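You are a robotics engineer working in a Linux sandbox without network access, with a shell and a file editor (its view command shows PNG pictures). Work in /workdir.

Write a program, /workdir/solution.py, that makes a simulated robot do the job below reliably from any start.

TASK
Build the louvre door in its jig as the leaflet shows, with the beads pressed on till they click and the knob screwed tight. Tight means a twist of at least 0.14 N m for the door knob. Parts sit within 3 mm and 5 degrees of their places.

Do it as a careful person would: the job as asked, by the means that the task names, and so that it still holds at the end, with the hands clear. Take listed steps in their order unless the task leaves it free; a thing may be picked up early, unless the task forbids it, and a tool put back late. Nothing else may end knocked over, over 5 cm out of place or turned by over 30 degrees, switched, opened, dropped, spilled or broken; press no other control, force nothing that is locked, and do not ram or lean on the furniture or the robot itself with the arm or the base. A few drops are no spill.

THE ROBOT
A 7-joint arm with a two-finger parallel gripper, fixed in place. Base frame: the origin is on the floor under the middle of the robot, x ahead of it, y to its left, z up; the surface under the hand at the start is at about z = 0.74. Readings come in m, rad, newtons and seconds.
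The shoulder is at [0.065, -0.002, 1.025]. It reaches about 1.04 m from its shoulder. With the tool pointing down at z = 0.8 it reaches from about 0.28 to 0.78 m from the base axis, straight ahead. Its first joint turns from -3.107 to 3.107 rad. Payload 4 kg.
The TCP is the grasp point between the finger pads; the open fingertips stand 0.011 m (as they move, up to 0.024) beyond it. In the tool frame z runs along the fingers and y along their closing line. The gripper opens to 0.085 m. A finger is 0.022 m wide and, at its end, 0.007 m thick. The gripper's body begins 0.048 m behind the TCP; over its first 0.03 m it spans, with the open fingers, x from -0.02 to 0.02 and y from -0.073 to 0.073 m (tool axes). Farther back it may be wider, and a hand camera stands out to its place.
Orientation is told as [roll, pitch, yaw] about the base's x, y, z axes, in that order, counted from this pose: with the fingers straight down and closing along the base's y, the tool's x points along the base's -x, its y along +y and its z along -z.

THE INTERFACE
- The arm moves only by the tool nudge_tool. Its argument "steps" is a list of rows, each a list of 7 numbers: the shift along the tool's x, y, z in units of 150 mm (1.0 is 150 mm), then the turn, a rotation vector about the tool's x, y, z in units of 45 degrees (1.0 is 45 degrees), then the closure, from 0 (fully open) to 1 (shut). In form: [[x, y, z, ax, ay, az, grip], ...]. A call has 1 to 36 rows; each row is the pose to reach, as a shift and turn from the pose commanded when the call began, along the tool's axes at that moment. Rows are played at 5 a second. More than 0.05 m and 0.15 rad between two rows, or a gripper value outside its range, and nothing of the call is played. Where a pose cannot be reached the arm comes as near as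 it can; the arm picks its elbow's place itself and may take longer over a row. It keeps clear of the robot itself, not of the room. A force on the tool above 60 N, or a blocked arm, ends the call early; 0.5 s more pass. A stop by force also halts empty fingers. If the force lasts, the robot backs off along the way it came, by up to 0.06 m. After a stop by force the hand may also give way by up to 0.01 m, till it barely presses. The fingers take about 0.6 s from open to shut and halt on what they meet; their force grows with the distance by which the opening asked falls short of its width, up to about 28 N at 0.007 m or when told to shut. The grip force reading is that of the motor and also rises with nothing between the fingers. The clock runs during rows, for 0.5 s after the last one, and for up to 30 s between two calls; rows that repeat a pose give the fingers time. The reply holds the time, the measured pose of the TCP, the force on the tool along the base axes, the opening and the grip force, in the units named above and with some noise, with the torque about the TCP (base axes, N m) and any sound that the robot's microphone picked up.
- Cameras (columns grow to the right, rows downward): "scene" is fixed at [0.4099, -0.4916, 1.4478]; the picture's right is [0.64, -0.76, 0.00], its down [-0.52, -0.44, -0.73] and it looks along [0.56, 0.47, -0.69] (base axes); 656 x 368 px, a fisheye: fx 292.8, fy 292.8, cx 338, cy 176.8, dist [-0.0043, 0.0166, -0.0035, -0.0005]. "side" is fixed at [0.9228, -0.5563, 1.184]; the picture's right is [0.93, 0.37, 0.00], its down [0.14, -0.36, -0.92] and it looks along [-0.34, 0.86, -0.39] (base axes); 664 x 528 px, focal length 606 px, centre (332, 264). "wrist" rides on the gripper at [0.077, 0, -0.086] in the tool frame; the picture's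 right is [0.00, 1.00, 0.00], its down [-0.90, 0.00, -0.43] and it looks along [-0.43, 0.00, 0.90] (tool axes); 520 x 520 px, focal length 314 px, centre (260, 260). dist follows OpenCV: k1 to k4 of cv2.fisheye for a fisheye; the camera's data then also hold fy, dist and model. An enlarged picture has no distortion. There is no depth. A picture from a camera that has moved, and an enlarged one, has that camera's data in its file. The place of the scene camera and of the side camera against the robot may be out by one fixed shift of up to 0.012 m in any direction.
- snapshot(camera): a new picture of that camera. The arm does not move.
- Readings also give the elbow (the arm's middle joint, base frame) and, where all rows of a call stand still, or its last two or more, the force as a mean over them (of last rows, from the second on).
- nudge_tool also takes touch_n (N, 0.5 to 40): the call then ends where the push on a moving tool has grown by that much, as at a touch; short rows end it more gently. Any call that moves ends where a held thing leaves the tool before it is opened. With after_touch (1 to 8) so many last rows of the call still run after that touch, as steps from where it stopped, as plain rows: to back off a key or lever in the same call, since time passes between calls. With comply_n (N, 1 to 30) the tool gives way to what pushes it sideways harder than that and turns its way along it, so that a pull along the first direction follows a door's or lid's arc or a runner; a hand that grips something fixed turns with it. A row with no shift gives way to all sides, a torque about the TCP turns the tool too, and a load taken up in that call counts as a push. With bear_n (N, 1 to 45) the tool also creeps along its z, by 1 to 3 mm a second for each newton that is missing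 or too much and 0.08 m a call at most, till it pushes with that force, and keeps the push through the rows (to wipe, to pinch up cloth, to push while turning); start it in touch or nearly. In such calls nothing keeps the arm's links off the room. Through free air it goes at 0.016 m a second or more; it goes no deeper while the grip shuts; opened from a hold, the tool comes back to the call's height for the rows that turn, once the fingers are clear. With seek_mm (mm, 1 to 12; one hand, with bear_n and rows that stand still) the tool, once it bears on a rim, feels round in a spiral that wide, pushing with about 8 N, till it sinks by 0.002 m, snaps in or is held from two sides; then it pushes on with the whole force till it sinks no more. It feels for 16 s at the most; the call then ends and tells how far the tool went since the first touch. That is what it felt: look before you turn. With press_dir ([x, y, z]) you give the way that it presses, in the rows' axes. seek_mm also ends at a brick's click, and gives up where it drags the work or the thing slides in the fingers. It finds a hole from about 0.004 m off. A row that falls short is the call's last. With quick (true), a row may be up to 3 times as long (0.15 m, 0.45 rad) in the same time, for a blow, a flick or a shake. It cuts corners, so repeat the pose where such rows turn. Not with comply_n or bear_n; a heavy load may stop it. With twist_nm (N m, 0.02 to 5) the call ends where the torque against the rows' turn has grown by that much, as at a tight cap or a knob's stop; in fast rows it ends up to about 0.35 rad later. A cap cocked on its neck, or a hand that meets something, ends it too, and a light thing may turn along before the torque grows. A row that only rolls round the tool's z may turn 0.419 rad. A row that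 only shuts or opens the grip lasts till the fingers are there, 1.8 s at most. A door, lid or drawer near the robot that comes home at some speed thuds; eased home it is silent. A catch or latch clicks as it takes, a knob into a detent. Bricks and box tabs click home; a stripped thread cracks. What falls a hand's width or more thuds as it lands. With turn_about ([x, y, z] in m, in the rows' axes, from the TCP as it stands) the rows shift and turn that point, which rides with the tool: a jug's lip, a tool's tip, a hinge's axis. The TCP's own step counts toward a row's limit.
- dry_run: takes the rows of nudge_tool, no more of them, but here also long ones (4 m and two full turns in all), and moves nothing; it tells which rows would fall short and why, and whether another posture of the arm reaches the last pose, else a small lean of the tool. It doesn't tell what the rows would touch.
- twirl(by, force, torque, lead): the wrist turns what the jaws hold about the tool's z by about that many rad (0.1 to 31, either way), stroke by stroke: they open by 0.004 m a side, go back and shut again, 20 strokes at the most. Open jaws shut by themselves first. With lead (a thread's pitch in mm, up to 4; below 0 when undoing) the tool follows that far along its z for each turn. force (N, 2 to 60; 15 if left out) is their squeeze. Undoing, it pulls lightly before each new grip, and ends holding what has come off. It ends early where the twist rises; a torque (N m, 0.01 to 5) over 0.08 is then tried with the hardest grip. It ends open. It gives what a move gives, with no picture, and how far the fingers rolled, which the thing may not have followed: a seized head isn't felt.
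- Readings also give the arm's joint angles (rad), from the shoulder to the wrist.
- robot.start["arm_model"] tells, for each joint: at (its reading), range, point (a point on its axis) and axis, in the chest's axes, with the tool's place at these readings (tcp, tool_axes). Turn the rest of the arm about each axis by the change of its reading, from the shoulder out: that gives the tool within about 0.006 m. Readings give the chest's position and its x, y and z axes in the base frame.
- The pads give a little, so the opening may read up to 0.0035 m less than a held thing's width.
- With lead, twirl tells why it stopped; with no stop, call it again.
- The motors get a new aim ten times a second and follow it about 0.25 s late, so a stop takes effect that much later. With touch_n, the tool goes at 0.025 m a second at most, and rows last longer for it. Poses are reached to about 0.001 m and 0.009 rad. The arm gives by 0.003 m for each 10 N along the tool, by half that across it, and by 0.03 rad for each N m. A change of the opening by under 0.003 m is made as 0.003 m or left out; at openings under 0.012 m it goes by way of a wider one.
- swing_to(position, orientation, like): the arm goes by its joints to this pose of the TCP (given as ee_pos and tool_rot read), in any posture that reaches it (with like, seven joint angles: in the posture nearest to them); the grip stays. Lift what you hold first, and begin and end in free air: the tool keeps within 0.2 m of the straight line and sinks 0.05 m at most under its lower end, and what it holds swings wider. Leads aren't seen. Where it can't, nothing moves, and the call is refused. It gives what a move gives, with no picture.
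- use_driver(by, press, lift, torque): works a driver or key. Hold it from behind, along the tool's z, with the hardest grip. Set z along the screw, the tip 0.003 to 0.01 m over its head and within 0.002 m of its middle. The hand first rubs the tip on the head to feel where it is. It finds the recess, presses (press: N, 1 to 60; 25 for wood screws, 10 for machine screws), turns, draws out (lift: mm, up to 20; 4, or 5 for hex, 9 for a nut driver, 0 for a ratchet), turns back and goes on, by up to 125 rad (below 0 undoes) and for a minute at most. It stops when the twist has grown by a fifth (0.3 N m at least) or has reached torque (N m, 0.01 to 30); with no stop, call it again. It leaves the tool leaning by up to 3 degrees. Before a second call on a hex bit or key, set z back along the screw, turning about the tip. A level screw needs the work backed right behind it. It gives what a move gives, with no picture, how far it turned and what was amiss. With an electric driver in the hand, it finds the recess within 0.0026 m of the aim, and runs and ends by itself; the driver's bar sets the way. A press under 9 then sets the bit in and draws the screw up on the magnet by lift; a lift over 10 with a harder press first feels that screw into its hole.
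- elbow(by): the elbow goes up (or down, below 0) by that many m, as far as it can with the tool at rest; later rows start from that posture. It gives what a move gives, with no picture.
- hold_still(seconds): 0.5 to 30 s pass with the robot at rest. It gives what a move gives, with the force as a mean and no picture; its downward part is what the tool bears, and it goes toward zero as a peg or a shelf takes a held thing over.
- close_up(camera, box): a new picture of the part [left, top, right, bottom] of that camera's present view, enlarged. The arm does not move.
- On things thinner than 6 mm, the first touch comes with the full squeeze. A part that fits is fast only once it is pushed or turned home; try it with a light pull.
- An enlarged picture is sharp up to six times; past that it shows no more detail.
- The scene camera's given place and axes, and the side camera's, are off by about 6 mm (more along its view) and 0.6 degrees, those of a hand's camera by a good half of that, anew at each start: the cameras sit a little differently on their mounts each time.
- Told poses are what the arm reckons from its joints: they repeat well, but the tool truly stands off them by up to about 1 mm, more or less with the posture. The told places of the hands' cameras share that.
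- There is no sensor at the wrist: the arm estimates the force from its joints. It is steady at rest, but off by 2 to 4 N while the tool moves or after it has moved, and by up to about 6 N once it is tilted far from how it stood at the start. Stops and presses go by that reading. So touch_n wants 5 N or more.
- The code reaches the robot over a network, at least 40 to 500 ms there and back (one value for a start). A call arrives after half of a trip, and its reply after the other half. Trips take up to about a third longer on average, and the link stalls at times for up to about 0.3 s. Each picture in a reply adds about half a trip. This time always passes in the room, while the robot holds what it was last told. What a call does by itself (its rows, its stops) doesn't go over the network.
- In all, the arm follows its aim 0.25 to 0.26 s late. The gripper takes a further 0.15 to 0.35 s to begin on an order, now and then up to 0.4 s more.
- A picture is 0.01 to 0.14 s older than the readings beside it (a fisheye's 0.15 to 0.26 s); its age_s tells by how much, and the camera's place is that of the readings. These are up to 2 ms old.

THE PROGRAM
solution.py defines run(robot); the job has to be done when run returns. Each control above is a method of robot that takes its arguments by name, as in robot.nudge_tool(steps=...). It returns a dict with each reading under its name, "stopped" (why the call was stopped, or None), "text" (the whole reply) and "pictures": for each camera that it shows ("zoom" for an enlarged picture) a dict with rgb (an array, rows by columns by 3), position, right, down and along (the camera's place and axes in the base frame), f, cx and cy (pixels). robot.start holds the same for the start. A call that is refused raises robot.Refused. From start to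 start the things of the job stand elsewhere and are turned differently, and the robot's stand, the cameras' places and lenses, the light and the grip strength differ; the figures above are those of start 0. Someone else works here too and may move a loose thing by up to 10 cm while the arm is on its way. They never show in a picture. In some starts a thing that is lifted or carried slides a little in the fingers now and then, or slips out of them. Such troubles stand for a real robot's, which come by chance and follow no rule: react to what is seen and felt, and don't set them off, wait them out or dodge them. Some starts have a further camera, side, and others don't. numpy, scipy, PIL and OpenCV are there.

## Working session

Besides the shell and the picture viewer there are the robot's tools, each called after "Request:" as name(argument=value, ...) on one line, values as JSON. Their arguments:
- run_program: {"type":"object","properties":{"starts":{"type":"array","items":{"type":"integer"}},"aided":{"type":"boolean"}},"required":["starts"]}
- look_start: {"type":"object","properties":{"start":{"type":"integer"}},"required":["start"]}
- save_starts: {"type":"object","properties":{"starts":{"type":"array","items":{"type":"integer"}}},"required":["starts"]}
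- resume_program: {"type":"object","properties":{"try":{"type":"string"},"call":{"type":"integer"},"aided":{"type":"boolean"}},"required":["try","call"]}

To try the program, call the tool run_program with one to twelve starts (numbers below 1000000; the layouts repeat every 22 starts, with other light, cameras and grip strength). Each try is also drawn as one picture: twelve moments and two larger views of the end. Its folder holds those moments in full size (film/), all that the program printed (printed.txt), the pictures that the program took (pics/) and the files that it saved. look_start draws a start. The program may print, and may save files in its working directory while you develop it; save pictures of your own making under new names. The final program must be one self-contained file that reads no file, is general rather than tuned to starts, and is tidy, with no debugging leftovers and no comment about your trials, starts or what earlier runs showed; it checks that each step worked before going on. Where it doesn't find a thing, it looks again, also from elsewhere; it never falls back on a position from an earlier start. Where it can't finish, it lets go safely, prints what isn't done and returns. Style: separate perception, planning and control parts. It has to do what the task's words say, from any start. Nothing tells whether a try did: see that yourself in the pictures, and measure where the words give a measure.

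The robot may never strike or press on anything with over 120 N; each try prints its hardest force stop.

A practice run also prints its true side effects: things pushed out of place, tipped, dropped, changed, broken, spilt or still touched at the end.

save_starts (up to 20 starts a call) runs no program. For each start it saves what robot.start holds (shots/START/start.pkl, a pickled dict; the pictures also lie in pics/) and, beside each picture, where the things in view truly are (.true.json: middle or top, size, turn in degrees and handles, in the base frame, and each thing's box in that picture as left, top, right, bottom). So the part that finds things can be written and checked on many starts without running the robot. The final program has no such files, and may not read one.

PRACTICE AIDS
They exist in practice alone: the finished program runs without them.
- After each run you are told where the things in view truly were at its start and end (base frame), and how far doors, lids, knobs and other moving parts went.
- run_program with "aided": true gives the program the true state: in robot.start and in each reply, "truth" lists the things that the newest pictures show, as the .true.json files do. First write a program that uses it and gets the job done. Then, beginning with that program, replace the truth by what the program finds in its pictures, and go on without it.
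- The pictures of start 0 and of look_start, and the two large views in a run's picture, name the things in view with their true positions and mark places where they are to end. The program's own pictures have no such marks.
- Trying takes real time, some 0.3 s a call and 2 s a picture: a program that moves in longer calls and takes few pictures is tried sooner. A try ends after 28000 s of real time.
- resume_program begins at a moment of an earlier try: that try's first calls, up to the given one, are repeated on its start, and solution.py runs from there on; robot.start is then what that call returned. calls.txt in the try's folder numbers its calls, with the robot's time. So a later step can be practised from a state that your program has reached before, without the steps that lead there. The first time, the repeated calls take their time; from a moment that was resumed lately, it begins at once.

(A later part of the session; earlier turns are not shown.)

```bash
cd /workdir; cat dev/src/20_perception.py dev/src/22_fit.py
```

```text
# ======================================================================================
# Perception
# ======================================================================================

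class Optics:
    """What has been learnt about the hand camera: its place on the tool, the error of that, and its colours."""

    def __init__(self):
        self.mount = CAMERA_MOUNT
        self.mount_error = np.eye(4)
        self.table_colour = None


class View:
    """One picture of the hand camera."""

    def __init__(self, picture, gap, optics):
        self.rgb = np.ascontiguousarray(picture['rgb'][..., :3])
        self.focal, self.centre = picture['f'], np.array([picture['cx'], picture['cy']]) - 0.5
        axes = Rotation.from_matrix(np.column_stack([picture[k] for k in ('right', 'down', 'along')])).as_matrix()
        self.told = frame(1000 * np.asarray(picture['position']), axes)
        self.optics = optics
        self.hidden = np.zeros(self.rgb.shape[:2], np.uint8)
        for solid in finger_solids(gap):
            self.paint(self.hidden, self.pixels(apply(inv(optics.mount @ optics.mount_error), solid)))
        self.hidden[[0, 1, -2, -1]] = self.hidden[:, [0, 1, -2, -1]] = 1
        self.depth = np.full(self.hidden.shape, 3000, np.float32)       # how far each pixel can see at the most

    @property
    def pose(self):
        return self.told @ self.optics.mount_error

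    @property
    def hand(self):
        """The pose of the tool when the picture was taken."""
        return self.told @ inv(self.optics.mount)

    def materials(self):
        return materials(self)

    def pixels(self, local):
        return self.focal * local[..., :2] / np.maximum(local[..., 2:], 5) + self.centre

    def rays(self, pixels):
        """The points at a depth of 1 that these pixels see, in the camera's frame."""
        return np.concatenate([(pixels - self.centre) / self.focal, np.ones((*pixels.shape[:-1], 1))], axis=-1)

    def project(self, points):
        return self.pixels(apply(inv(self.pose), points))

    def scale(self, points):
        """Pixels per millimetre at these points."""
        return self.focal / np.maximum(apply(inv(self.pose), points)[..., 2], 5)

    def sample(self, pixels, image=None, border=0):
        flat = np.asarray(pixels, np.float32).reshape(-1, pixels.shape[-2], 2)
        image = self.rgb.astype(np.float32) if image is None else image
        values = cv2.remap(image, flat, None, cv2.INTER_LINEAR, borderValue=(border,) * 4)
        return values.reshape(pixels.shape[:-1] + image.shape[2:])

    def covered(self, screens=()):
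        """The mask of the pixels that the hand or these things take up."""
        mask = self.hidden.copy()
        for thing in screens:
            for solid in thing.shape.solids:
                corners = apply(thing.pose, solid)
                self.paint(mask, self.project(corners), 1 + 0.8 * self.scale(corners.mean(0)))
        return mask

    @staticmethod
    def paint(mask, pixels, margin=0):
        hull = cv2.convexHull(np.clip(pixels, -30000, 30000).round().astype(np.int32))
        cv2.fillConvexPoly(mask, hull, 1)
        if margin:
            cv2.polylines(mask, [hull], True, 1, int(min(2 * margin + 1, 200)))


# ---- materials and the plan view -----------------------------------------------------

MATERIALS = ('table', 'wood', 'walnut', 'steel', 'brass', 'paper', 'pine', 'dark wood')


def log_colour(view):
    red, green, blue = cv2.split(np.log(cv2.GaussianBlur(view.rgb.astype(np.float32), (0, 0), 0.7) + 6))
    return np.dstack([red - green, blue - green, green])


def is_green(colours):
    return (colours[..., 0] < -0.07) & (colours[..., 1] < 0) & (colours[..., 2] > 4)


def table_colour(views):
    """The median colour of the green table top, or None where too little of it shows."""
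    colours = np.vstack([log_colour(view)[view.hidden == 0][::7] for view in views])
    green = colours[is_green(colours)]
    return np.median(green, axis=0) if len(green) > 1500 else None


def materials(view):
    """For each pixel, how much it looks like each of MATERIALS (0 to 1)."""
    reference, own = view.optics.table_colour.copy(), table_colour([view])
    if own is not None:
        reference[2] = own[2]
    warm, blue, light = cv2.split((log_colour(view) - reference).astype(np.float32))
    yellow = warm - blue + 0.2 * ramp(view.rgb[..., 0].astype(np.float32), 245, 253) * ramp(blue, 0.02, -0.03)
    bright, burnt_out = ramp(light, -0.2, 0.02), ramp(view.rgb[..., :2].min(2).astype(np.float32), 243, 252)
    return np.dstack([ramp(warm, 0.17, 0.09) * ramp(abs(blue), 0.15, 0.09) * ramp(light, -1.2, -0.9),
                      np.maximum(ramp(yellow, 0.28, 0.38) * bright, burnt_out),
                      ramp(warm, 0.17, 0.27) * ramp(light, 0.05, -0.08) * ramp(blue, -0.2, -0.1),
                      ramp(blue, 0.1, 0.16) * ramp(warm, 0.32, 0.25),
                      ramp(blue, -0.25, -0.38) * ramp(light, -0.3, 0),
                      ramp(yellow, 0.36, 0.3) * ramp(warm, 0.1, 0.17) * bright,
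                      np.maximum(ramp(yellow, 0.28, 0.38) * np.maximum(bright, ramp(blue, -0.15, -0.25)), burnt_out),
                      ramp(warm, 0.14, 0.24) * ramp(light, 0.05, -0.15)]).astype(np.float32)


class PlanView:
    """The materials that some pictures show in a level plane, seen as from straight above."""

    CELL = 2.0

    def __init__(self, views, height, low, high, screens=()):
        self.height, self.origin = height, np.asarray(low[:2], float)
        x, y = np.meshgrid(*[np.arange(a, b, self.CELL) for a, b in zip(low[:2], high[:2])])
        points = np.dstack([x, y, np.full_like(x, height)])
        total, weights = np.zeros(x.shape + (len(MATERIALS),), np.float32), np.zeros(x.shape, np.float32)
        for view in views:
            pixels, eye = view.project(points), view.pose[:3, 3]
            steepness = (eye[2] - height) / norm(points - eye)
            weight = (view.sample(pixels, view.covered(screens), 1) == 0) * (steepness > 0.5) * steepness ** 12
            total += weight[..., None] * np.dstack([view.sample(pixels, view.materials[..., :4].copy()),
                                                    view.sample(pixels, view.materials[..., 4:].copy())])
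            weights += weight
        self.layers = {name: total[..., k] / np.maximum(weights, 1e-9) for k, name in enumerate(MATERIALS)}
        self.layers['seen'] = (weights > 0).astype(np.float32)

    def cells(self, points):
        return (np.asarray(points)[..., :2] - self.origin) / self.CELL

    def places(self, mask, stride=2):
        return np.argwhere(mask[::stride, ::stride])[:, ::-1] * stride * self.CELL + self.origin

    def erase(self, thing, margin=2):
        """Takes a thing that is already known out of the plan."""
        mask = np.zeros(self.layers['seen'].shape, np.uint8)
        View.paint(mask, self.cells(apply(thing.pose, box(*zip(thing.shape.low, thing.shape.high)))), margin / self.CELL)
        for name in ('wood', 'brass', 'paper', 'pine') + (() if thing.shape is REST else ('walnut',)):
            self.layers[name][mask > 0] = 0

    def scores(self, pattern, places, yaws):
        """How well the pattern matches at each yaw (rows) and place (columns)."""
        result = np.zeros((len(yaws), len(places)), np.float32)
        cells = self.cells(places).astype(np.float32)
        for row, yaw in zip(result, yaws):
            axes = turn(z=yaw)[:2, :2] / self.CELL
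            for layer, weight, points in pattern.zones:
                where = cells[:, None] + (points @ axes.T).astype(np.float32)
                row += weight * cv2.remap(self.layers[layer], where, None, cv2.INTER_LINEAR).mean(1)
        return result

    def refine(self, pattern, place, yaw, step):
        """The best (score, level pose at the table's height) near this place and yaw."""
        places, yaws = place + grid(span(-5, 5, 1), span(-5, 5, 1)), yaw + np.linspace(-step, step, 9)
        scores = self.scores(pattern, places, yaws)
        row, column = np.unravel_index(scores.argmax(), scores.shape)
        return scores.max(), shift(*places[column], TABLE_Z) @ turn(z=yaws[row])

    def find(self, pattern, count, within):
        """The best matches of a pattern as (score, pose)."""
        layer, _, points = pattern.zones[0]
        places = self.places(within & (cv2.blur(self.layers[layer], (pattern.blur, pattern.blur)) > 0.15))[:30000]
        step = min(pattern.period, np.degrees(5 / norm(points).max()))
        yaws = np.arange(0, pattern.period, step)
        if not len(places):
            return []
        scores, found = self.scores(pattern, places, yaws), []
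        while len(found) < count and scores.max() > 0.7 * pattern.least:
            left, matches = scores.max(0), []
            for _ in range(12):
                best = left.argmax()
                matches.append(self.refine(pattern, places[best], yaws[scores[:, best].argmax()], step))
                left[norm(places - places[best]) < 10] = 0
            score, pose = max(matches, key=lambda match: match[0])
            if score < pattern.least:
                break
            found.append((score, pose))
            local = apply(inv(pose), np.c_[places, np.full(len(places), TABLE_Z)])[:, :2]
            scores[:, (abs(local) < abs(points).max(0) + 10).all(1)] = 0
        return found


class Pattern:
    """How a thing looks from above: zones of (layer, weight, points), the first of them its body."""

    def __init__(self, height, period, least, blur, *zones):
        self.height, self.period, self.least, self.blur, self.zones = height, period, least, blur, zones


def bar_pattern(layer, height, length, width, least):
    """A bar of this half length and half width with something else around it."""
    along, across = span(6 - length, length - 6, 12), span(4 - width, width - 4, 12)
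    return Pattern(height, 180, least, 5, (layer, 0.6, grid(along, across)),
                   (layer, 0.4, grid((4 - length, length - 4), across)),
                   (layer, -0.5, grid(along, (-width - 6, width + 6))),
                   (layer, -0.5, grid((-length - 7, length + 7), across)))


def ring(radius, count=12, centres=((0, 0),)):
    angles = np.arange(count) * 2 * np.pi / count
    return np.vstack([centre + radius * np.c_[np.cos(angles), np.sin(angles)] for centre in np.asarray(centres)])


JIG_PATTERN = Pattern(15, 180, 0.5, 15, ('steel', 0.5, grid(span(-110, 110, 28), span(-58, 58, 29))),
                      ('steel', 0.5, np.vstack([grid(span(-120, 120, 30), (-120, 120)), grid((-178, 178), span(-60, 60, 20))])),
                      ('steel', -1, np.vstack([grid(span(-120, 120, 30), (-73, 73)), grid((-126, 126), span(-60, 60, 20))])))
STILE_PATTERN = bar_pattern('wood', 26, 168, 20, 0.55)
RAIL_PATTERN = bar_pattern('wood', 30, 110, 21, 0.55)
BEAD_PATTERN = bar_pattern('walnut', 17, 125, 12, 0.5)
RACK_PATTERN = Pattern(41, 180, 0.55, 15, ('wood', 0.3, grid(span(-40, 40, 20), RACK_Y)),
                       ('wood', 0.8, grid((-69, 69), RACK_Y)), ('wood', -0.8, grid((-69, 69), RACK_Y[1:] - 13)),
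                       ('wood', -0.4, grid((-79, 79), RACK_Y)))
BLOCK_PATTERN = Pattern(18, 90, 0.6, 9, ('wood', 0.6, np.vstack([ring(8, 4), ring(18, 4), ring(28, 4), box(28, 28, 0)[::2, :2]])),
                        ('wood', 0.4, np.vstack([grid((-29, 29), (-6, 6)), grid((-6, 6), (-29, 29))])),
                        ('wood', -1, np.vstack([grid((-36, 36), span(-28, 28, 14)), grid(span(-28, 28, 14), (-36, 36))])))
REST_PATTERN = Pattern(10, 180, 0.35, 15, ('pine', 0.5, grid(span(-60, 60, 15), span(-36, 36, 8))),
                       ('pine', 0.6, grid((-63, 63), span(-36, 36, 8))), ('pine', -0.6, grid((-71, 71), span(-36, 36, 8))),
                       ('table', -0.8, grid(span(-60, 60, 20), span(-37, 37, 18))),
                       ('table', 0.4, grid(span(-60, 60, 20), (-47, 47))))
KNOB_PATTERN = Pattern(24, 30, 0.36, 3, ('wood', 0.5, np.vstack([ring(5), ring(12)])), ('brass', 0.6, ring(11)),
                       ('wood', -0.7, ring(22, 24)), ('paper', -1, ring(30, 24)))
LEAFLET_PATTERN = Pattern(0, 360, 0.55, 3, ('paper', 0.8, grid(span(-200, 200, 16), [5])),
                          ('paper', -0.8, grid(span(-200, 200, 16), [-5])),
                          ('paper', 0.2, grid((-204, 204), (4, 8))), ('paper', -0.2, grid((-222, 222), (0, 4))))
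PATTERNS = {KNOB_STILE: STILE_PATTERN, PLAIN_STILE: STILE_PATTERN, RAIL: RAIL_PATTERN, BEAD: BEAD_PATTERN,
            KNOB: KNOB_PATTERN, RACK: RACK_PATTERN, BLOCK: BLOCK_PATTERN, REST: REST_PATTERN}
# ---- fitting a shape to the edges in pictures ----------------------------------------

OUTLINE, NOTCH, SPOT = range(3)


def along_edges(view, pose, starts, ends, pitch=6):
    """Points along these edges of a shape: (points, their edge's index, share of a full sample)."""
    length = norm(view.project(apply(pose, ends)) - view.project(apply(pose, starts)))
    counts = np.clip(np.round(length / pitch), 1, 300).astype(int)
    edge = np.repeat(np.arange(len(starts)), counts)
    part = np.concatenate([(np.arange(n) + 0.5) / n for n in counts])
    return starts[edge] + part[:, None] * (ends - starts)[edge], edge, np.minimum(length / pitch, 1)[edge]


def normals_in_picture(view, pose, starts, ends, beside):
    """Unit normals of these edges in the picture, pointing away from the points `beside` them."""
    a, b, c = (view.project(apply(pose, points)) for points in (starts, ends, beside))
    normals = (b - a)[:, ::-1] * (1, -1) / np.maximum(norm(b - a), 1e-9)[:, None]
    return normals * np.where(((c - a) * normals).sum(1) > 0, -1, 1)[:, None]


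class Edges:
    """Samples of the edges that a shape at some pose should show in one picture."""

    def __init__(self, view, shape, pose, covered, above=-np.inf):
        self.view = view
        groups = self.outline(shape, pose) + self.marks(shape, pose)
        points, normals, weights, kinds = (np.concatenate(column) for column in zip(*groups))
        pixels = view.project(apply(pose, points))
        clear = view.sample(pixels[:, None] + normals[:, None] * [[-2], [0], [2]], covered, 1).max(1) == 0
        clear &= apply(inv(view.pose) @ pose, points)[:, 2] < view.sample(pixels[None], view.depth)[0] + 3
        clear &= points[:, 2] > above
        self.points, self.normals, self.weights, self.kinds = points[clear], normals[clear], weights[clear], kinds[clear]
        self.pixels = pixels[clear]
        self.scale = view.scale(apply(pose, self.points))
        self.covered = covered

    def outline(self, shape, pose):
        hulls, groups = [], []
        for solid in shape.solids:
            pixels = self.view.project(apply(pose, solid))
            starts = solid[cv2.convexHull(pixels.astype(np.float32), returnPoints=False).ravel()]
            ends = np.roll(starts, -1, axis=0)
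            normals = normals_in_picture(self.view, pose, starts, ends, np.tile(solid.mean(0), (len(starts), 1)))
            hulls.append((starts, ends, normals, (normals * self.view.project(apply(pose, starts))).sum(1)))
        for own in hulls:
            points, edge, weights = along_edges(self.view, pose, own[0], own[1])
            outside = self.view.project(apply(pose, points)) + 0.5 * own[2][edge]
            keep = np.ones(len(points), bool)
            for other in hulls:
                keep &= (outside @ other[2].T > other[3]).any(1)
            groups.append((points[keep], own[2][edge][keep], weights[keep], np.full(keep.sum(), OUTLINE)))
        return groups

    def marks(self, shape, pose):
        """Notches and the rims of spots that face the camera; their normals point to the brighter side."""
        eye = apply(inv(pose), self.view.pose[:3, 3])
        from_above, from_below = eye[2] > shape.high[2] + 20, eye[2] < -0.5 * norm(eye)
        lines = [(NOTCH, a, b, np.add(a, dark)) for a, b, dark in shape.notches if from_above]
        for centre, radius, sign in shape.spots:
            if from_above if centre[2] > 0 else from_below:
                rim = centre + np.c_[ring(radius / np.cos(np.pi / 24), 24), np.zeros(24)]
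                lines += [(SPOT, a, b, a + sign * (a - centre)) for a, b in zip(rim, np.roll(rim, -1, axis=0))]
        if not lines:
            return []
        kinds, starts, ends, darker = (np.array(column) for column in zip(*lines))
        points, edge, weights = along_edges(self.view, pose, starts, ends, pitch=3)
        return [(points, normals_in_picture(self.view, pose, starts, ends, darker)[edge], weights, kinds[edge])]

    def responses(self, reach):
        """Offsets along the normals (pixels), how much each looks like the edge expected, and the glare there."""
        half = np.ceil(reach * np.median(self.scale) + 1.5)
        steps = np.arange(-half - 4, half + 4.1, 0.5)
        across = self.pixels[:, None] + self.normals[:, None] * steps[:, None]
        tangents = self.normals[:, None, ::-1] * (1, -1)
        colours = np.mean([self.view.sample(across + k * tangents) for k in (-1.2, 0, 1.2)], axis=0)
        slope = 2 * gaussian_filter1d(colours, 2, axis=1, order=1)
        inside = np.roll(gaussian_filter1d(colours, 2, axis=1), 5, axis=1) + 6
        warm = np.log(inside[..., 0] / inside[..., 2]) - self.view.optics.table_colour[:2] @ (1, -1)
        burnt_out = ramp(colours[..., :2].min(2), 243, 252)
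        woody = np.maximum(ramp(warm, 0.1, 0.25), np.roll(burnt_out, 5, axis=1))
        response = np.where((self.kinds == OUTLINE)[:, None], norm(slope) * (0.2 + 0.8 * woody),
                            np.maximum(slope.sum(2), 0) / np.sqrt(3))
        response /= 20 + gaussian_filter1d(colours.mean(2), 4, axis=1) / 8
        response *= self.view.sample(across, self.covered, 1) == 0
        glare = 0.7 * (np.roll(burnt_out, 4, axis=1) - np.roll(burnt_out, -4, axis=1))
        return steps[8:-8], response[:, 8:-8], glare[:, 8:-8]

    def measure(self, reach):
        """Finds for each sample the edge within `reach` millimetres of it."""
        self.targets = self.strength = np.zeros(len(self.points))
        if not len(self.points):
            return self
        steps, response, glare = self.responses(reach)
        peaks = (response >= np.roll(response, 1, 1)) & (response > np.roll(response, -1, 1))
        peaks[:, [0, -1]] = False
        merit = peaks * np.sqrt(response) * np.exp(-0.7 * (steps / steps[-1]) ** 2)
        rows, best = np.arange(len(merit)), np.clip(merit.argmax(1), 1, len(steps) - 2)
        before, peak, after = (response[rows, best + k] for k in (-1, 0, 1))
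        found = steps[best] + 0.25 * np.clip((after - before) / np.maximum(2 * peak - before - after, 1e-6), -1, 1)
        self.targets = (self.pixels * self.normals).sum(1) + found - glare[rows, best]
        self.strength = ramp(peak, 0.07, 0.3) * (merit.max(1) > 0)
        return self

    def misses(self, pose):
        """Distances (mm) of the samples from the edges found, were the shape at this pose."""
        return ((self.view.project(apply(pose, self.points)) * self.normals).sum(1) - self.targets) / self.scale

    def residuals(self, pose, tolerance):
        """The misses, weighted so that a least-squares fit heeds far-off edges little."""
        spread = np.hypot(tolerance, 0.35 / self.scale)
        misses = self.misses(pose) / spread
        weight = self.weights * self.strength * np.where(self.kinds == SPOT, 2, 1)
        return np.sign(misses) * np.sqrt(weight * np.log1p(misses ** 2))

    def agreement(self, pose):
        """For each sample, whether a clear edge lies where the pose has it."""
        return ramp(self.strength, 0.1, 0.4) * (abs(self.misses(pose)) < np.hypot(0.45, 0.9 / self.scale))


class Fit:
    """The pose at which a shape matches some pictures best, starting from a guess.

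    `freedom` tells how far each of the pose's six numbers may be off, in the frame `pivot` of the shape.
    `screens` are things that hide it, and only what is `above` a height of the shape is taken to show.
    """

    def __init__(self, views, shape, guess, freedom, reach=4.0, screens=(), pivot=np.eye(4), above=-np.inf):
        self.shape, self.pose = shape, guess
        freedom, amounts = np.asarray(freedom, float), np.zeros(6)
        covers = [view.covered(screens) for view in views]
        about, back = guess @ pivot, inv(pivot)

        def posed(values):
            return about @ offset(values * freedom) @ back

        for step in (reach, reach, reach / 2, min(reach / 2, 1.2), 0.7, 0.5):
            self.edges = [Edges(v, shape, self.pose, c, above).measure(step) for v, c in zip(views, covers)]
            amounts = least_squares(
                lambda values: np.concatenate([values] + [e.residuals(posed(values), step / 4) for e in self.edges]),
                amounts, method='lm', max_nfev=60, diff_step=None).x
            self.pose = posed(amounts)
        self.weights = np.concatenate([e.weights for e in self.edges])
        self.kinds = np.concatenate([e.kinds for e in self.edges])
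        self.agreed = np.concatenate([e.agreement(self.pose) for e in self.edges])

    def support(self, *kinds):
        """The share of the edges in view (of these kinds) that the pictures bear out."""
        weights = self.weights * (np.isin(self.kinds, kinds) if kinds else 1)
        return float(weights @ self.agreed / (weights.sum() + 3))


def best_fit(views, guesses, freedom, **options):
    """The best of the fits that start from these things."""
    fits = [Fit(views, guess.shape, guess.pose, freedom, **options) for guess in guesses]
    return max(fits, key=lambda fit: fit.support() + fit.support(NOTCH, SPOT))


def calibrate(views, guess):
    """Finds the camera's error of mounting from pictures of the empty jig; returns the jig's pose and the fit's error."""
    optics = views[0].optics
    poses = [Fit([view], JIG, guess, (8, 8, 3, 1, 1, 2), reach=8).pose for view in views]
    freedom, values = np.array([4, 4, 4, 0.5, 0.5, 0.5, 10, 10, 1, 0.05, 0.05, 3]), np.zeros(12)
    for reach in (1.5, 0.8):
        edges = [Edges(view, JIG, pose, view.hidden).measure(reach) for view, pose in zip(views, poses)]

        def residuals(values, tolerance):
            optics.mount_error = offset((values * freedom)[:6])
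            pose = guess @ offset((values * freedom)[6:])
            return np.concatenate([3 * values] + [e.residuals(pose, tolerance) * np.where(e.kinds == SPOT, 1, 0.4)
                                                  for e in edges])

        for tolerance in (5, 0.5):
            values = least_squares(residuals, values, args=(tolerance,), method='lm').x
        residuals(values, 1)
        poses = [guess @ offset((values * freedom)[6:])] * len(views)
    misses = np.concatenate([e.misses(poses[0])[e.strength > 0.3] for e in edges])
    return poses[0], np.median(abs(misses)) if len(misses) > 100 else np.inf


def reconcile(accounts):
    """The two shifts, in the base frame and in the tool frame, that lead from the first pose of each pair to the second."""
    terms = np.vstack([np.c_[np.eye(3), read[:3, :3]] for read, _ in accounts] + [np.diag([0.2, 0.2, 1, 0.1, 0.1, 0.05])])
    gaps = np.concatenate([told[:3, 3] - read[:3, 3] for read, told in accounts] + [np.zeros(6)])
    return np.linalg.lstsq(terms, gaps, rcond=None)[0].reshape(2, 3)
```

```bash
cd /workdir; cat dev/src/24_scene.py dev/src/26_stray.py
```

```text
# ---- finding the things on the table -------------------------------------------------

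def table_outline(views):
    """The corners of the table top."""
    plan = PlanView(views, TABLE_Z, (-500, -1300), (1400, 1300))
    green = cv2.morphologyEx((plan.layers['table'] > 0.7).astype(np.uint8), cv2.MORPH_OPEN, np.ones((5, 5)))
    count, labels, stats, _ = cv2.connectedComponentsWithStats(cv2.dilate(green, np.ones((9, 9))))
    if count < 2:
        raise Setback('the table is not in view')
    top = plan.places((labels == 1 + stats[1:, cv2.CC_STAT_AREA].argmax()) & (green > 0))
    return cv2.boxPoints(cv2.minAreaRect(top.astype(np.float32))).astype(float)


def search(views, pattern, count, table, known=(), near=None, radius=300):
    """Level poses at which these pictures show the pattern on the table, leaving out what is known."""
    low, high = table.min(0) - 40, table.max(0) + 40
    if near is not None:
        low, high = near[:2] - radius, near[:2] + radius
    plan = PlanView(views, TABLE_Z + pattern.height, low, high, [t for t in known if t.shape is LEAFLET])
    within = np.zeros(plan.layers['seen'].shape, np.uint8)
    View.paint(within, plan.cells(table + 0.06 * (table.mean(0) - table)))
    for thing in known:
        if thing.shape is not LEAFLET:
            plan.erase(thing)
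    return [pose for _, pose in plan.find(pattern, count, within > 0)]


def has_gone(view, thing):
    """Whether the picture shows bare table where this part was lying."""
    pattern = PATTERNS[thing.shape]
    points = apply(thing.pose, np.pad(pattern.zones[0][2], ((0, 0), (0, 1))))
    points[:, 2] = TABLE_Z + pattern.height
    pixels = view.project(points)[None]
    return np.mean(view.sample(pixels, view.materials[..., 0].copy()) * (view.sample(pixels, view.hidden, 1) == 0)) > 0.12


def shows_table(view):
    """Whether the green table top shows in the middle third of the picture."""
    return is_green(np.array_split(log_colour(view), 3, axis=1)[1]).mean() > 0.06


def clutter(views, table, known):
    """Places on the table that are neither bare nor taken up by a known thing."""
    plans = [PlanView([view], TABLE_Z, table.min(0), table.max(0)) for view in views]
    taken = np.max([plan.layers['table'] for plan in plans], axis=0) < 0.5
    places = plans[0].places(cv2.erode(taken.astype(np.uint8), np.ones((5, 5))), 4)
    for thing in known:
        local = apply(inv(thing.pose), np.c_[places, np.full(len(places), TABLE_Z)])
        places = places[((local < thing.shape.low - 12) | (local > thing.shape.high + 12))[:, :2].any(1)]
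    return places


def ways_to_lie(shape, pose):
    """What a part may be that a pattern has found at this level pose."""
    if shape in STILES:
        return [Thing(stile, pose @ shift(x) @ turn(z=yaw)) for stile in STILES for yaw in (0, 180) for x in (-4, 4)]
    if shape is BEAD:
        return [Thing(shape, pose @ shift(0, 4 * sin(roll), z - 12) @ turn(x=roll))
                for z, roll in ((12, 0), (7, 0), (7, BEAD_ROLL), (7, -BEAD_ROLL))]
    if shape in (KNOB, BLOCK):
        return [Thing(shape, pose @ shift(x, y)) for x, y in ((0, 0), *ring(4, 4))]
    return [Thing(shape, pose)]
# ---- finding a part that may lie anyhow ----------------------------------------------

DIRECTIONS = 12                         # into how many classes the directions of edges are sorted


def render(view, things):
    """For each pixel: how deep the table or these things lie along the view, and a colour for the face seen there."""
    rays = view.rays(np.dstack(np.indices(view.hidden.shape)[::-1]))
    depth = (view.pose[2, 3] - TABLE_Z) / np.maximum(-rays @ view.pose[2, :3], 0.1)
    faces, palette = np.zeros(rays.shape, np.float32), np.random.default_rng(0)
    for thing in things:
        camera = inv(thing.pose) @ view.pose
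        for piece, planes in zip(thing.shape.pieces, thing.shape.planes):
            mask = np.zeros(depth.shape, np.uint8)
            View.paint(mask, view.project(apply(thing.pose, piece)))
            where = np.nonzero(mask)
            slopes = rays[where] @ (planes[:, :3] @ camera[:3, :3]).T
            entries = np.where(slopes < 0, (planes @ camera[:, 3]) / np.maximum(-slopes, 1e-9), 0)
            nearer = entries.max(1) < depth[where] - 0.2
            where = where[0][nearer], where[1][nearer]
            depth[where] = entries.max(1)[nearer]
            faces[where] = (palette.uniform(0, 255, 3) + 90 * planes[:, :3])[entries.argmax(1)[nearer]]
    return np.float32(depth * (view.hidden == 0)), faces


def direction_class(vectors):
    return np.round(np.arctan2(vectors[..., 1], vectors[..., 0]) / np.pi * DIRECTIONS).astype(int) % DIRECTIONS


def thin_edges(image):
    """For each pixel: the strength of the edge through it, or 0, and that edge's direction."""
    smooth = cv2.GaussianBlur(image, (0, 0), 1)
    slopes = np.stack([cv2.Sobel(smooth, -1, 1, 0), cv2.Sobel(smooth, -1, 0, 1)], axis=-1)
    slope = np.take_along_axis(slopes, norm(slopes).argmax(2)[..., None, None], 2)[:, :, 0]
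    ridges = cv2.Canny(*(np.int16(16 * slope[..., k]) for k in range(2)), 50, 50, L2gradient=True) > 0
    return ridges * norm(norm(slopes)) / (80 + abs(smooth).mean(2) / 2), slope[..., ::-1] * (1, -1)


def edge_distances(edges, classes):
    """For each class of direction and each pixel, the distance (quarter pixels) to such an edge."""
    alike = [edges & ((classes - k + 1) % DIRECTIONS < 3) for k in range(DIRECTIONS)]
    return np.array([np.minimum(4 * cv2.distanceTransform(np.uint8(~mask), cv2.DIST_L2, 3), 255) for mask in alike], np.uint8)


def attitudes(angles):
    return Rotation.from_euler('ZYX', angles, degrees=True)


class Sketch:
    """A part taken as a plain bar along x with an oblong or round section; the knob as a ball.

    A placing of it is six numbers: its middle's position, its yaw, its pitch and its roll.
    """

    def __init__(self, shape):
        corners = np.vstack(shape.solids)
        self.round, self.ball = shape in (PEG, KNOB), shape is KNOB
        self.frame = shift(z=18 if self.ball else corners[:, 2].max() / 2) @ turn(y=-90 * self.round)
        self.size = np.full(3, 15.0) if self.ball else apply(inv(self.frame), corners).max(0)
        # Rows of the outline: how far a point lies along the axis, over the end and aside; then the same for its tangent.
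        half = [(0, x, y, 0, -y, x) for x, y in ring(1, 20)[:10]] if self.ball else (
            [(x, 0, 1, 1, 0, 0) for x in np.linspace(-0.95, 0.95, 8)] + [(1, 0.7, y, 0, 0, 1) for y in (-0.5, 0, 0.5)])
        self.rim = np.vstack([half, np.negative(half)])
        self.inside = self.rim[::2, :3] * (0.9, 0.6, 0.6)

    def spans(self, centres, axes, eye):
        """For each placing, how its outline reaches along the axis, over an end and aside when seen from the eye."""
        def farthest(directions):
            local = np.einsum('nij,ni->nj', axes, directions) * (self.ball, 1, 1)
            local = local / (norm(local)[:, None] + 1e-9) if self.round else np.sign(local)
            return np.einsum('nij,nj->ni', axes, local * self.size)

        across = np.cross(axes[..., 0], centres - eye)
        return np.stack([self.size[0] * axes[..., 0], farthest(np.cross(centres - eye, across)), farthest(across)], axis=1)


class Clues:
    """The edges within some area that the known things do not account for in a picture, and where it has a part's colour."""

    def __init__(self, view, shape, known, within):
        self.view = view
        view.depth, faces = render(view, known)
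        expected, directions = thin_edges(faces)
        accounted = edge_distances(expected > 0.2, direction_class(directions))
        self.strength, self.directions = thin_edges(view.rgb.astype(np.float32))
        classes = direction_class(self.directions)
        spots = apply(view.pose, view.rays(np.dstack(np.indices(classes.shape)[::-1])) * view.depth[..., None])
        in_area = within(spots) & (view.covered([thing for thing in known if thing.shape is LEAFLET]) == 0)
        self.strength *= in_area & (np.take_along_axis(accounted, classes[None], 0)[0] > 8)
        self.distances = [edge_distances(self.strength > least, classes) for least in (0.3, 0.8)]
        shares = dict(zip(MATERIALS, np.moveaxis(view.materials, 2, 0)))
        self.colour = np.maximum(shares['pine'], 0.6 * shares['dark wood'])
        if shape in (PEG, BEAD, KNOB):
            self.colour = cv2.dilate(shares['brass'], np.ones((9, 9))) if shape is KNOB else shares['dark wood']

    def guesses(self, sketch, count, random):
        """Placings that would each account for a bit of edge."""
        weights = np.minimum(self.strength, 1.5).astype(float) * cv2.dilate(self.colour, np.ones((5, 5))) + 1e-9
        rows, columns = np.unravel_index(random.choice(weights.size, count, p=weights.ravel() / weights.sum()), weights.shape)
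        rays = self.view.rays(np.c_[columns, rows])
        points = apply(self.view.pose, rays * (self.view.depth[rows, columns] - random.uniform(0, 45, count))[:, None])
        across = np.cross(rays, np.c_[self.directions[rows, columns], np.zeros(count)]) @ self.view.pose[:3, :3].T
        angles = np.c_[heading(across.T) + 90 + random.normal(0, 2, count),
                       random.normal(0, 1, count) * random.choice((0, 6, 2000 / sketch.size[0]), count, p=(0.4, 0.4, 0.2)),
                       random.choice((0, 90), count) + random.normal(0, 30, count) * random.integers(2, size=count)]
        sides = np.c_[random.uniform(-1, 1, count), random.choice((-1, 1), (count, 2))] * sketch.size
        return np.c_[points + attitudes(angles).apply(sides), angles]

    def scores(self, sketch, centres, axes, tolerance):
        """For each placing: the share of its outline in view, and the share that is borne out."""
        view, count = self.view, len(sketch.rim)
        spans = sketch.spans(centres, axes, view.pose[:3, 3]) @ view.pose[:3, :3]
        points = apply(inv(view.pose), centres)[:, None] + np.vstack([sketch.rim[:, :3], sketch.inside]) @ spans
        pixels = view.pixels(points)
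        columns, rows = np.moveaxis(np.clip(pixels.round(), 0, len(view.depth) - 1).astype(int), 2, 0)
        seen = points[..., 2] < view.depth[rows, columns] + 2 + tolerance
        classes = direction_class(view.pixels(points[:, :count] + 0.1 * sketch.rim[:, 3:] @ spans) - pixels[:, :count])
        spread = 4 + 4 * tolerance * view.scale(centres)[:, None]
        edges = sum(ramp(distances[classes, rows[:, :count], columns[:, :count]], spread, 0) for distances in self.distances) / 2
        colour = (self.colour[rows, columns] * seen)[:, count:].sum(1) / (seen[:, count:].sum(1) + 0.1)
        return seen[:, :count].mean(1), (edges * seen[:, :count]).mean(1) * (0.2 + 0.8 * colour)


def spread_out(placings, cell, most):
    """The placings without those that come after the first few in their cell of space."""
    counts, kept = collections.Counter(), []
    for key in map(tuple, (placings[:, :3] / cell).round().tolist()):
        counts[key] += 1
        kept.append(counts[key] <= most)
    return placings[kept]


ROLLS = [turn(x=roll) for roll in range(0, 360, 30)]
LOOKALIKES = {**dict.fromkeys(STILES, [roll @ turn(z=yaw) for roll in ROLLS for yaw in (0, 180)]),
              RAIL: ROLLS, BEAD: ROLLS, SLAT: ROLLS[:6], PEG: ROLLS[:1],
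              KNOB: [turn(), turn(z=180), *(roll @ turn(z=75) for roll in ROLLS)]}


class Hunt:
    """The search for a part in some pictures, among the known things."""

    def __init__(self, views, shape, known, within):
        self.views, self.shape, self.known, self.sketch = views, shape, known, Sketch(shape)
        self.clues = [Clues(view, shape, known, within) for view in views]
        self.random = np.random.default_rng(0)

    def scores(self, centres, axes, tolerance):
        seen, borne_out = np.sum([clue.scores(self.sketch, centres, axes, tolerance) for clue in self.clues], axis=0)
        return borne_out / (seen + 1.5)

    def score(self, pose):
        pose = pose @ self.sketch.frame
        return self.scores(pose[None, :3, 3], pose[None, :3, :3], 1)[0]

    def likeliest(self):
        """Rough poses at a few places, found by varying the better of many guesses again and again."""
        placings = np.vstack([clue.guesses(self.sketch, 5000, self.random) for clue in self.clues])
        for tolerance, each in ((6, 80), (5, 60), (4, 40), (3, 30), (2.5, 20), (2, 12), (1.5, 8), (1.2, 6), (1, 4), (1, 1)):
            placings = placings[np.argsort(-self.scores(placings[:, :3], attitudes(placings[:, 3:]).as_matrix(), tolerance))]
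            best = spread_out(spread_out(placings, 1.5 * tolerance, 1), 50, each)[:5 * each]
            placings = np.vstack([best, self.varied(best[np.arange(8000) % len(best)], tolerance)])
        return [frame(placing[:3], attitudes(placing[3:] * (not self.sketch.ball)).as_matrix()) @ inv(self.sketch.frame)
                for placing in best]

    def varied(self, placings, tolerance):
        steps = self.random.normal(0, tolerance, placings.shape) * self.random.integers(2, size=placings.shape)
        swing = np.degrees(1 / self.sketch.size[0])
        return placings + np.c_[attitudes(placings[:, 3:] * (1, 1, 0)).apply(steps[:, :3] * (2, 0.5, 1)),
                                steps[:, 3:] * (0.7 * swing, 1.5 * swing, 5)]

    def fits(self, pose):
        """Exact poses near a rough one, for each way of lying that has much the same outline."""
        middle, swing = self.sketch.frame, 3 if self.sketch.ball else np.degrees(2.5 / self.sketch.size[0])
        whole = Shape(self.shape.name, self.shape.pieces, self.shape.spots, self.shape.notches)
        freedom = (2, 2, 2, 0.01 if self.sketch.round else 6, swing, swing)
        return [Fit(self.views, whole, pose @ middle @ other @ inv(middle), freedom, 5 if self.sketch.ball else 3.5, pivot=middle)
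                for other in LOOKALIKES[self.shape]]

    def find(self, seats):
        """The best (merit, pose); `seats` are poses in slots and holes, into which the part may have slid."""
        skin = self.shape.skin(4)
        skin, middle = np.vstack([skin[self.shape.distance(skin) < 0.5], *self.shape.pieces]), self.sketch.frame[:3, 3]
        best = 0, None
        for pose in sorted(self.likeliest() + seats, key=self.score, reverse=True)[:4]:
            if self.score(pose) < best[0] - 1.05:
                break
            for fit in self.fits(pose):
                seated = any(norm(apply(fit.pose, middle) - apply(seat, middle)) < 20 for seat in seats)
                room = clearance(apply(fit.pose, skin), [] if seated else self.known)
                doubt = ramp(room, -1.5, -12) + (not seated) * ramp(room, 2.5, 25)
                merit = self.score(fit.pose) + fit.support() + 0.3 * fit.support(NOTCH, SPOT) - 0.4 * doubt
                best = max(best, (merit, fit.pose), key=lambda pair: pair[0])
        return best
```

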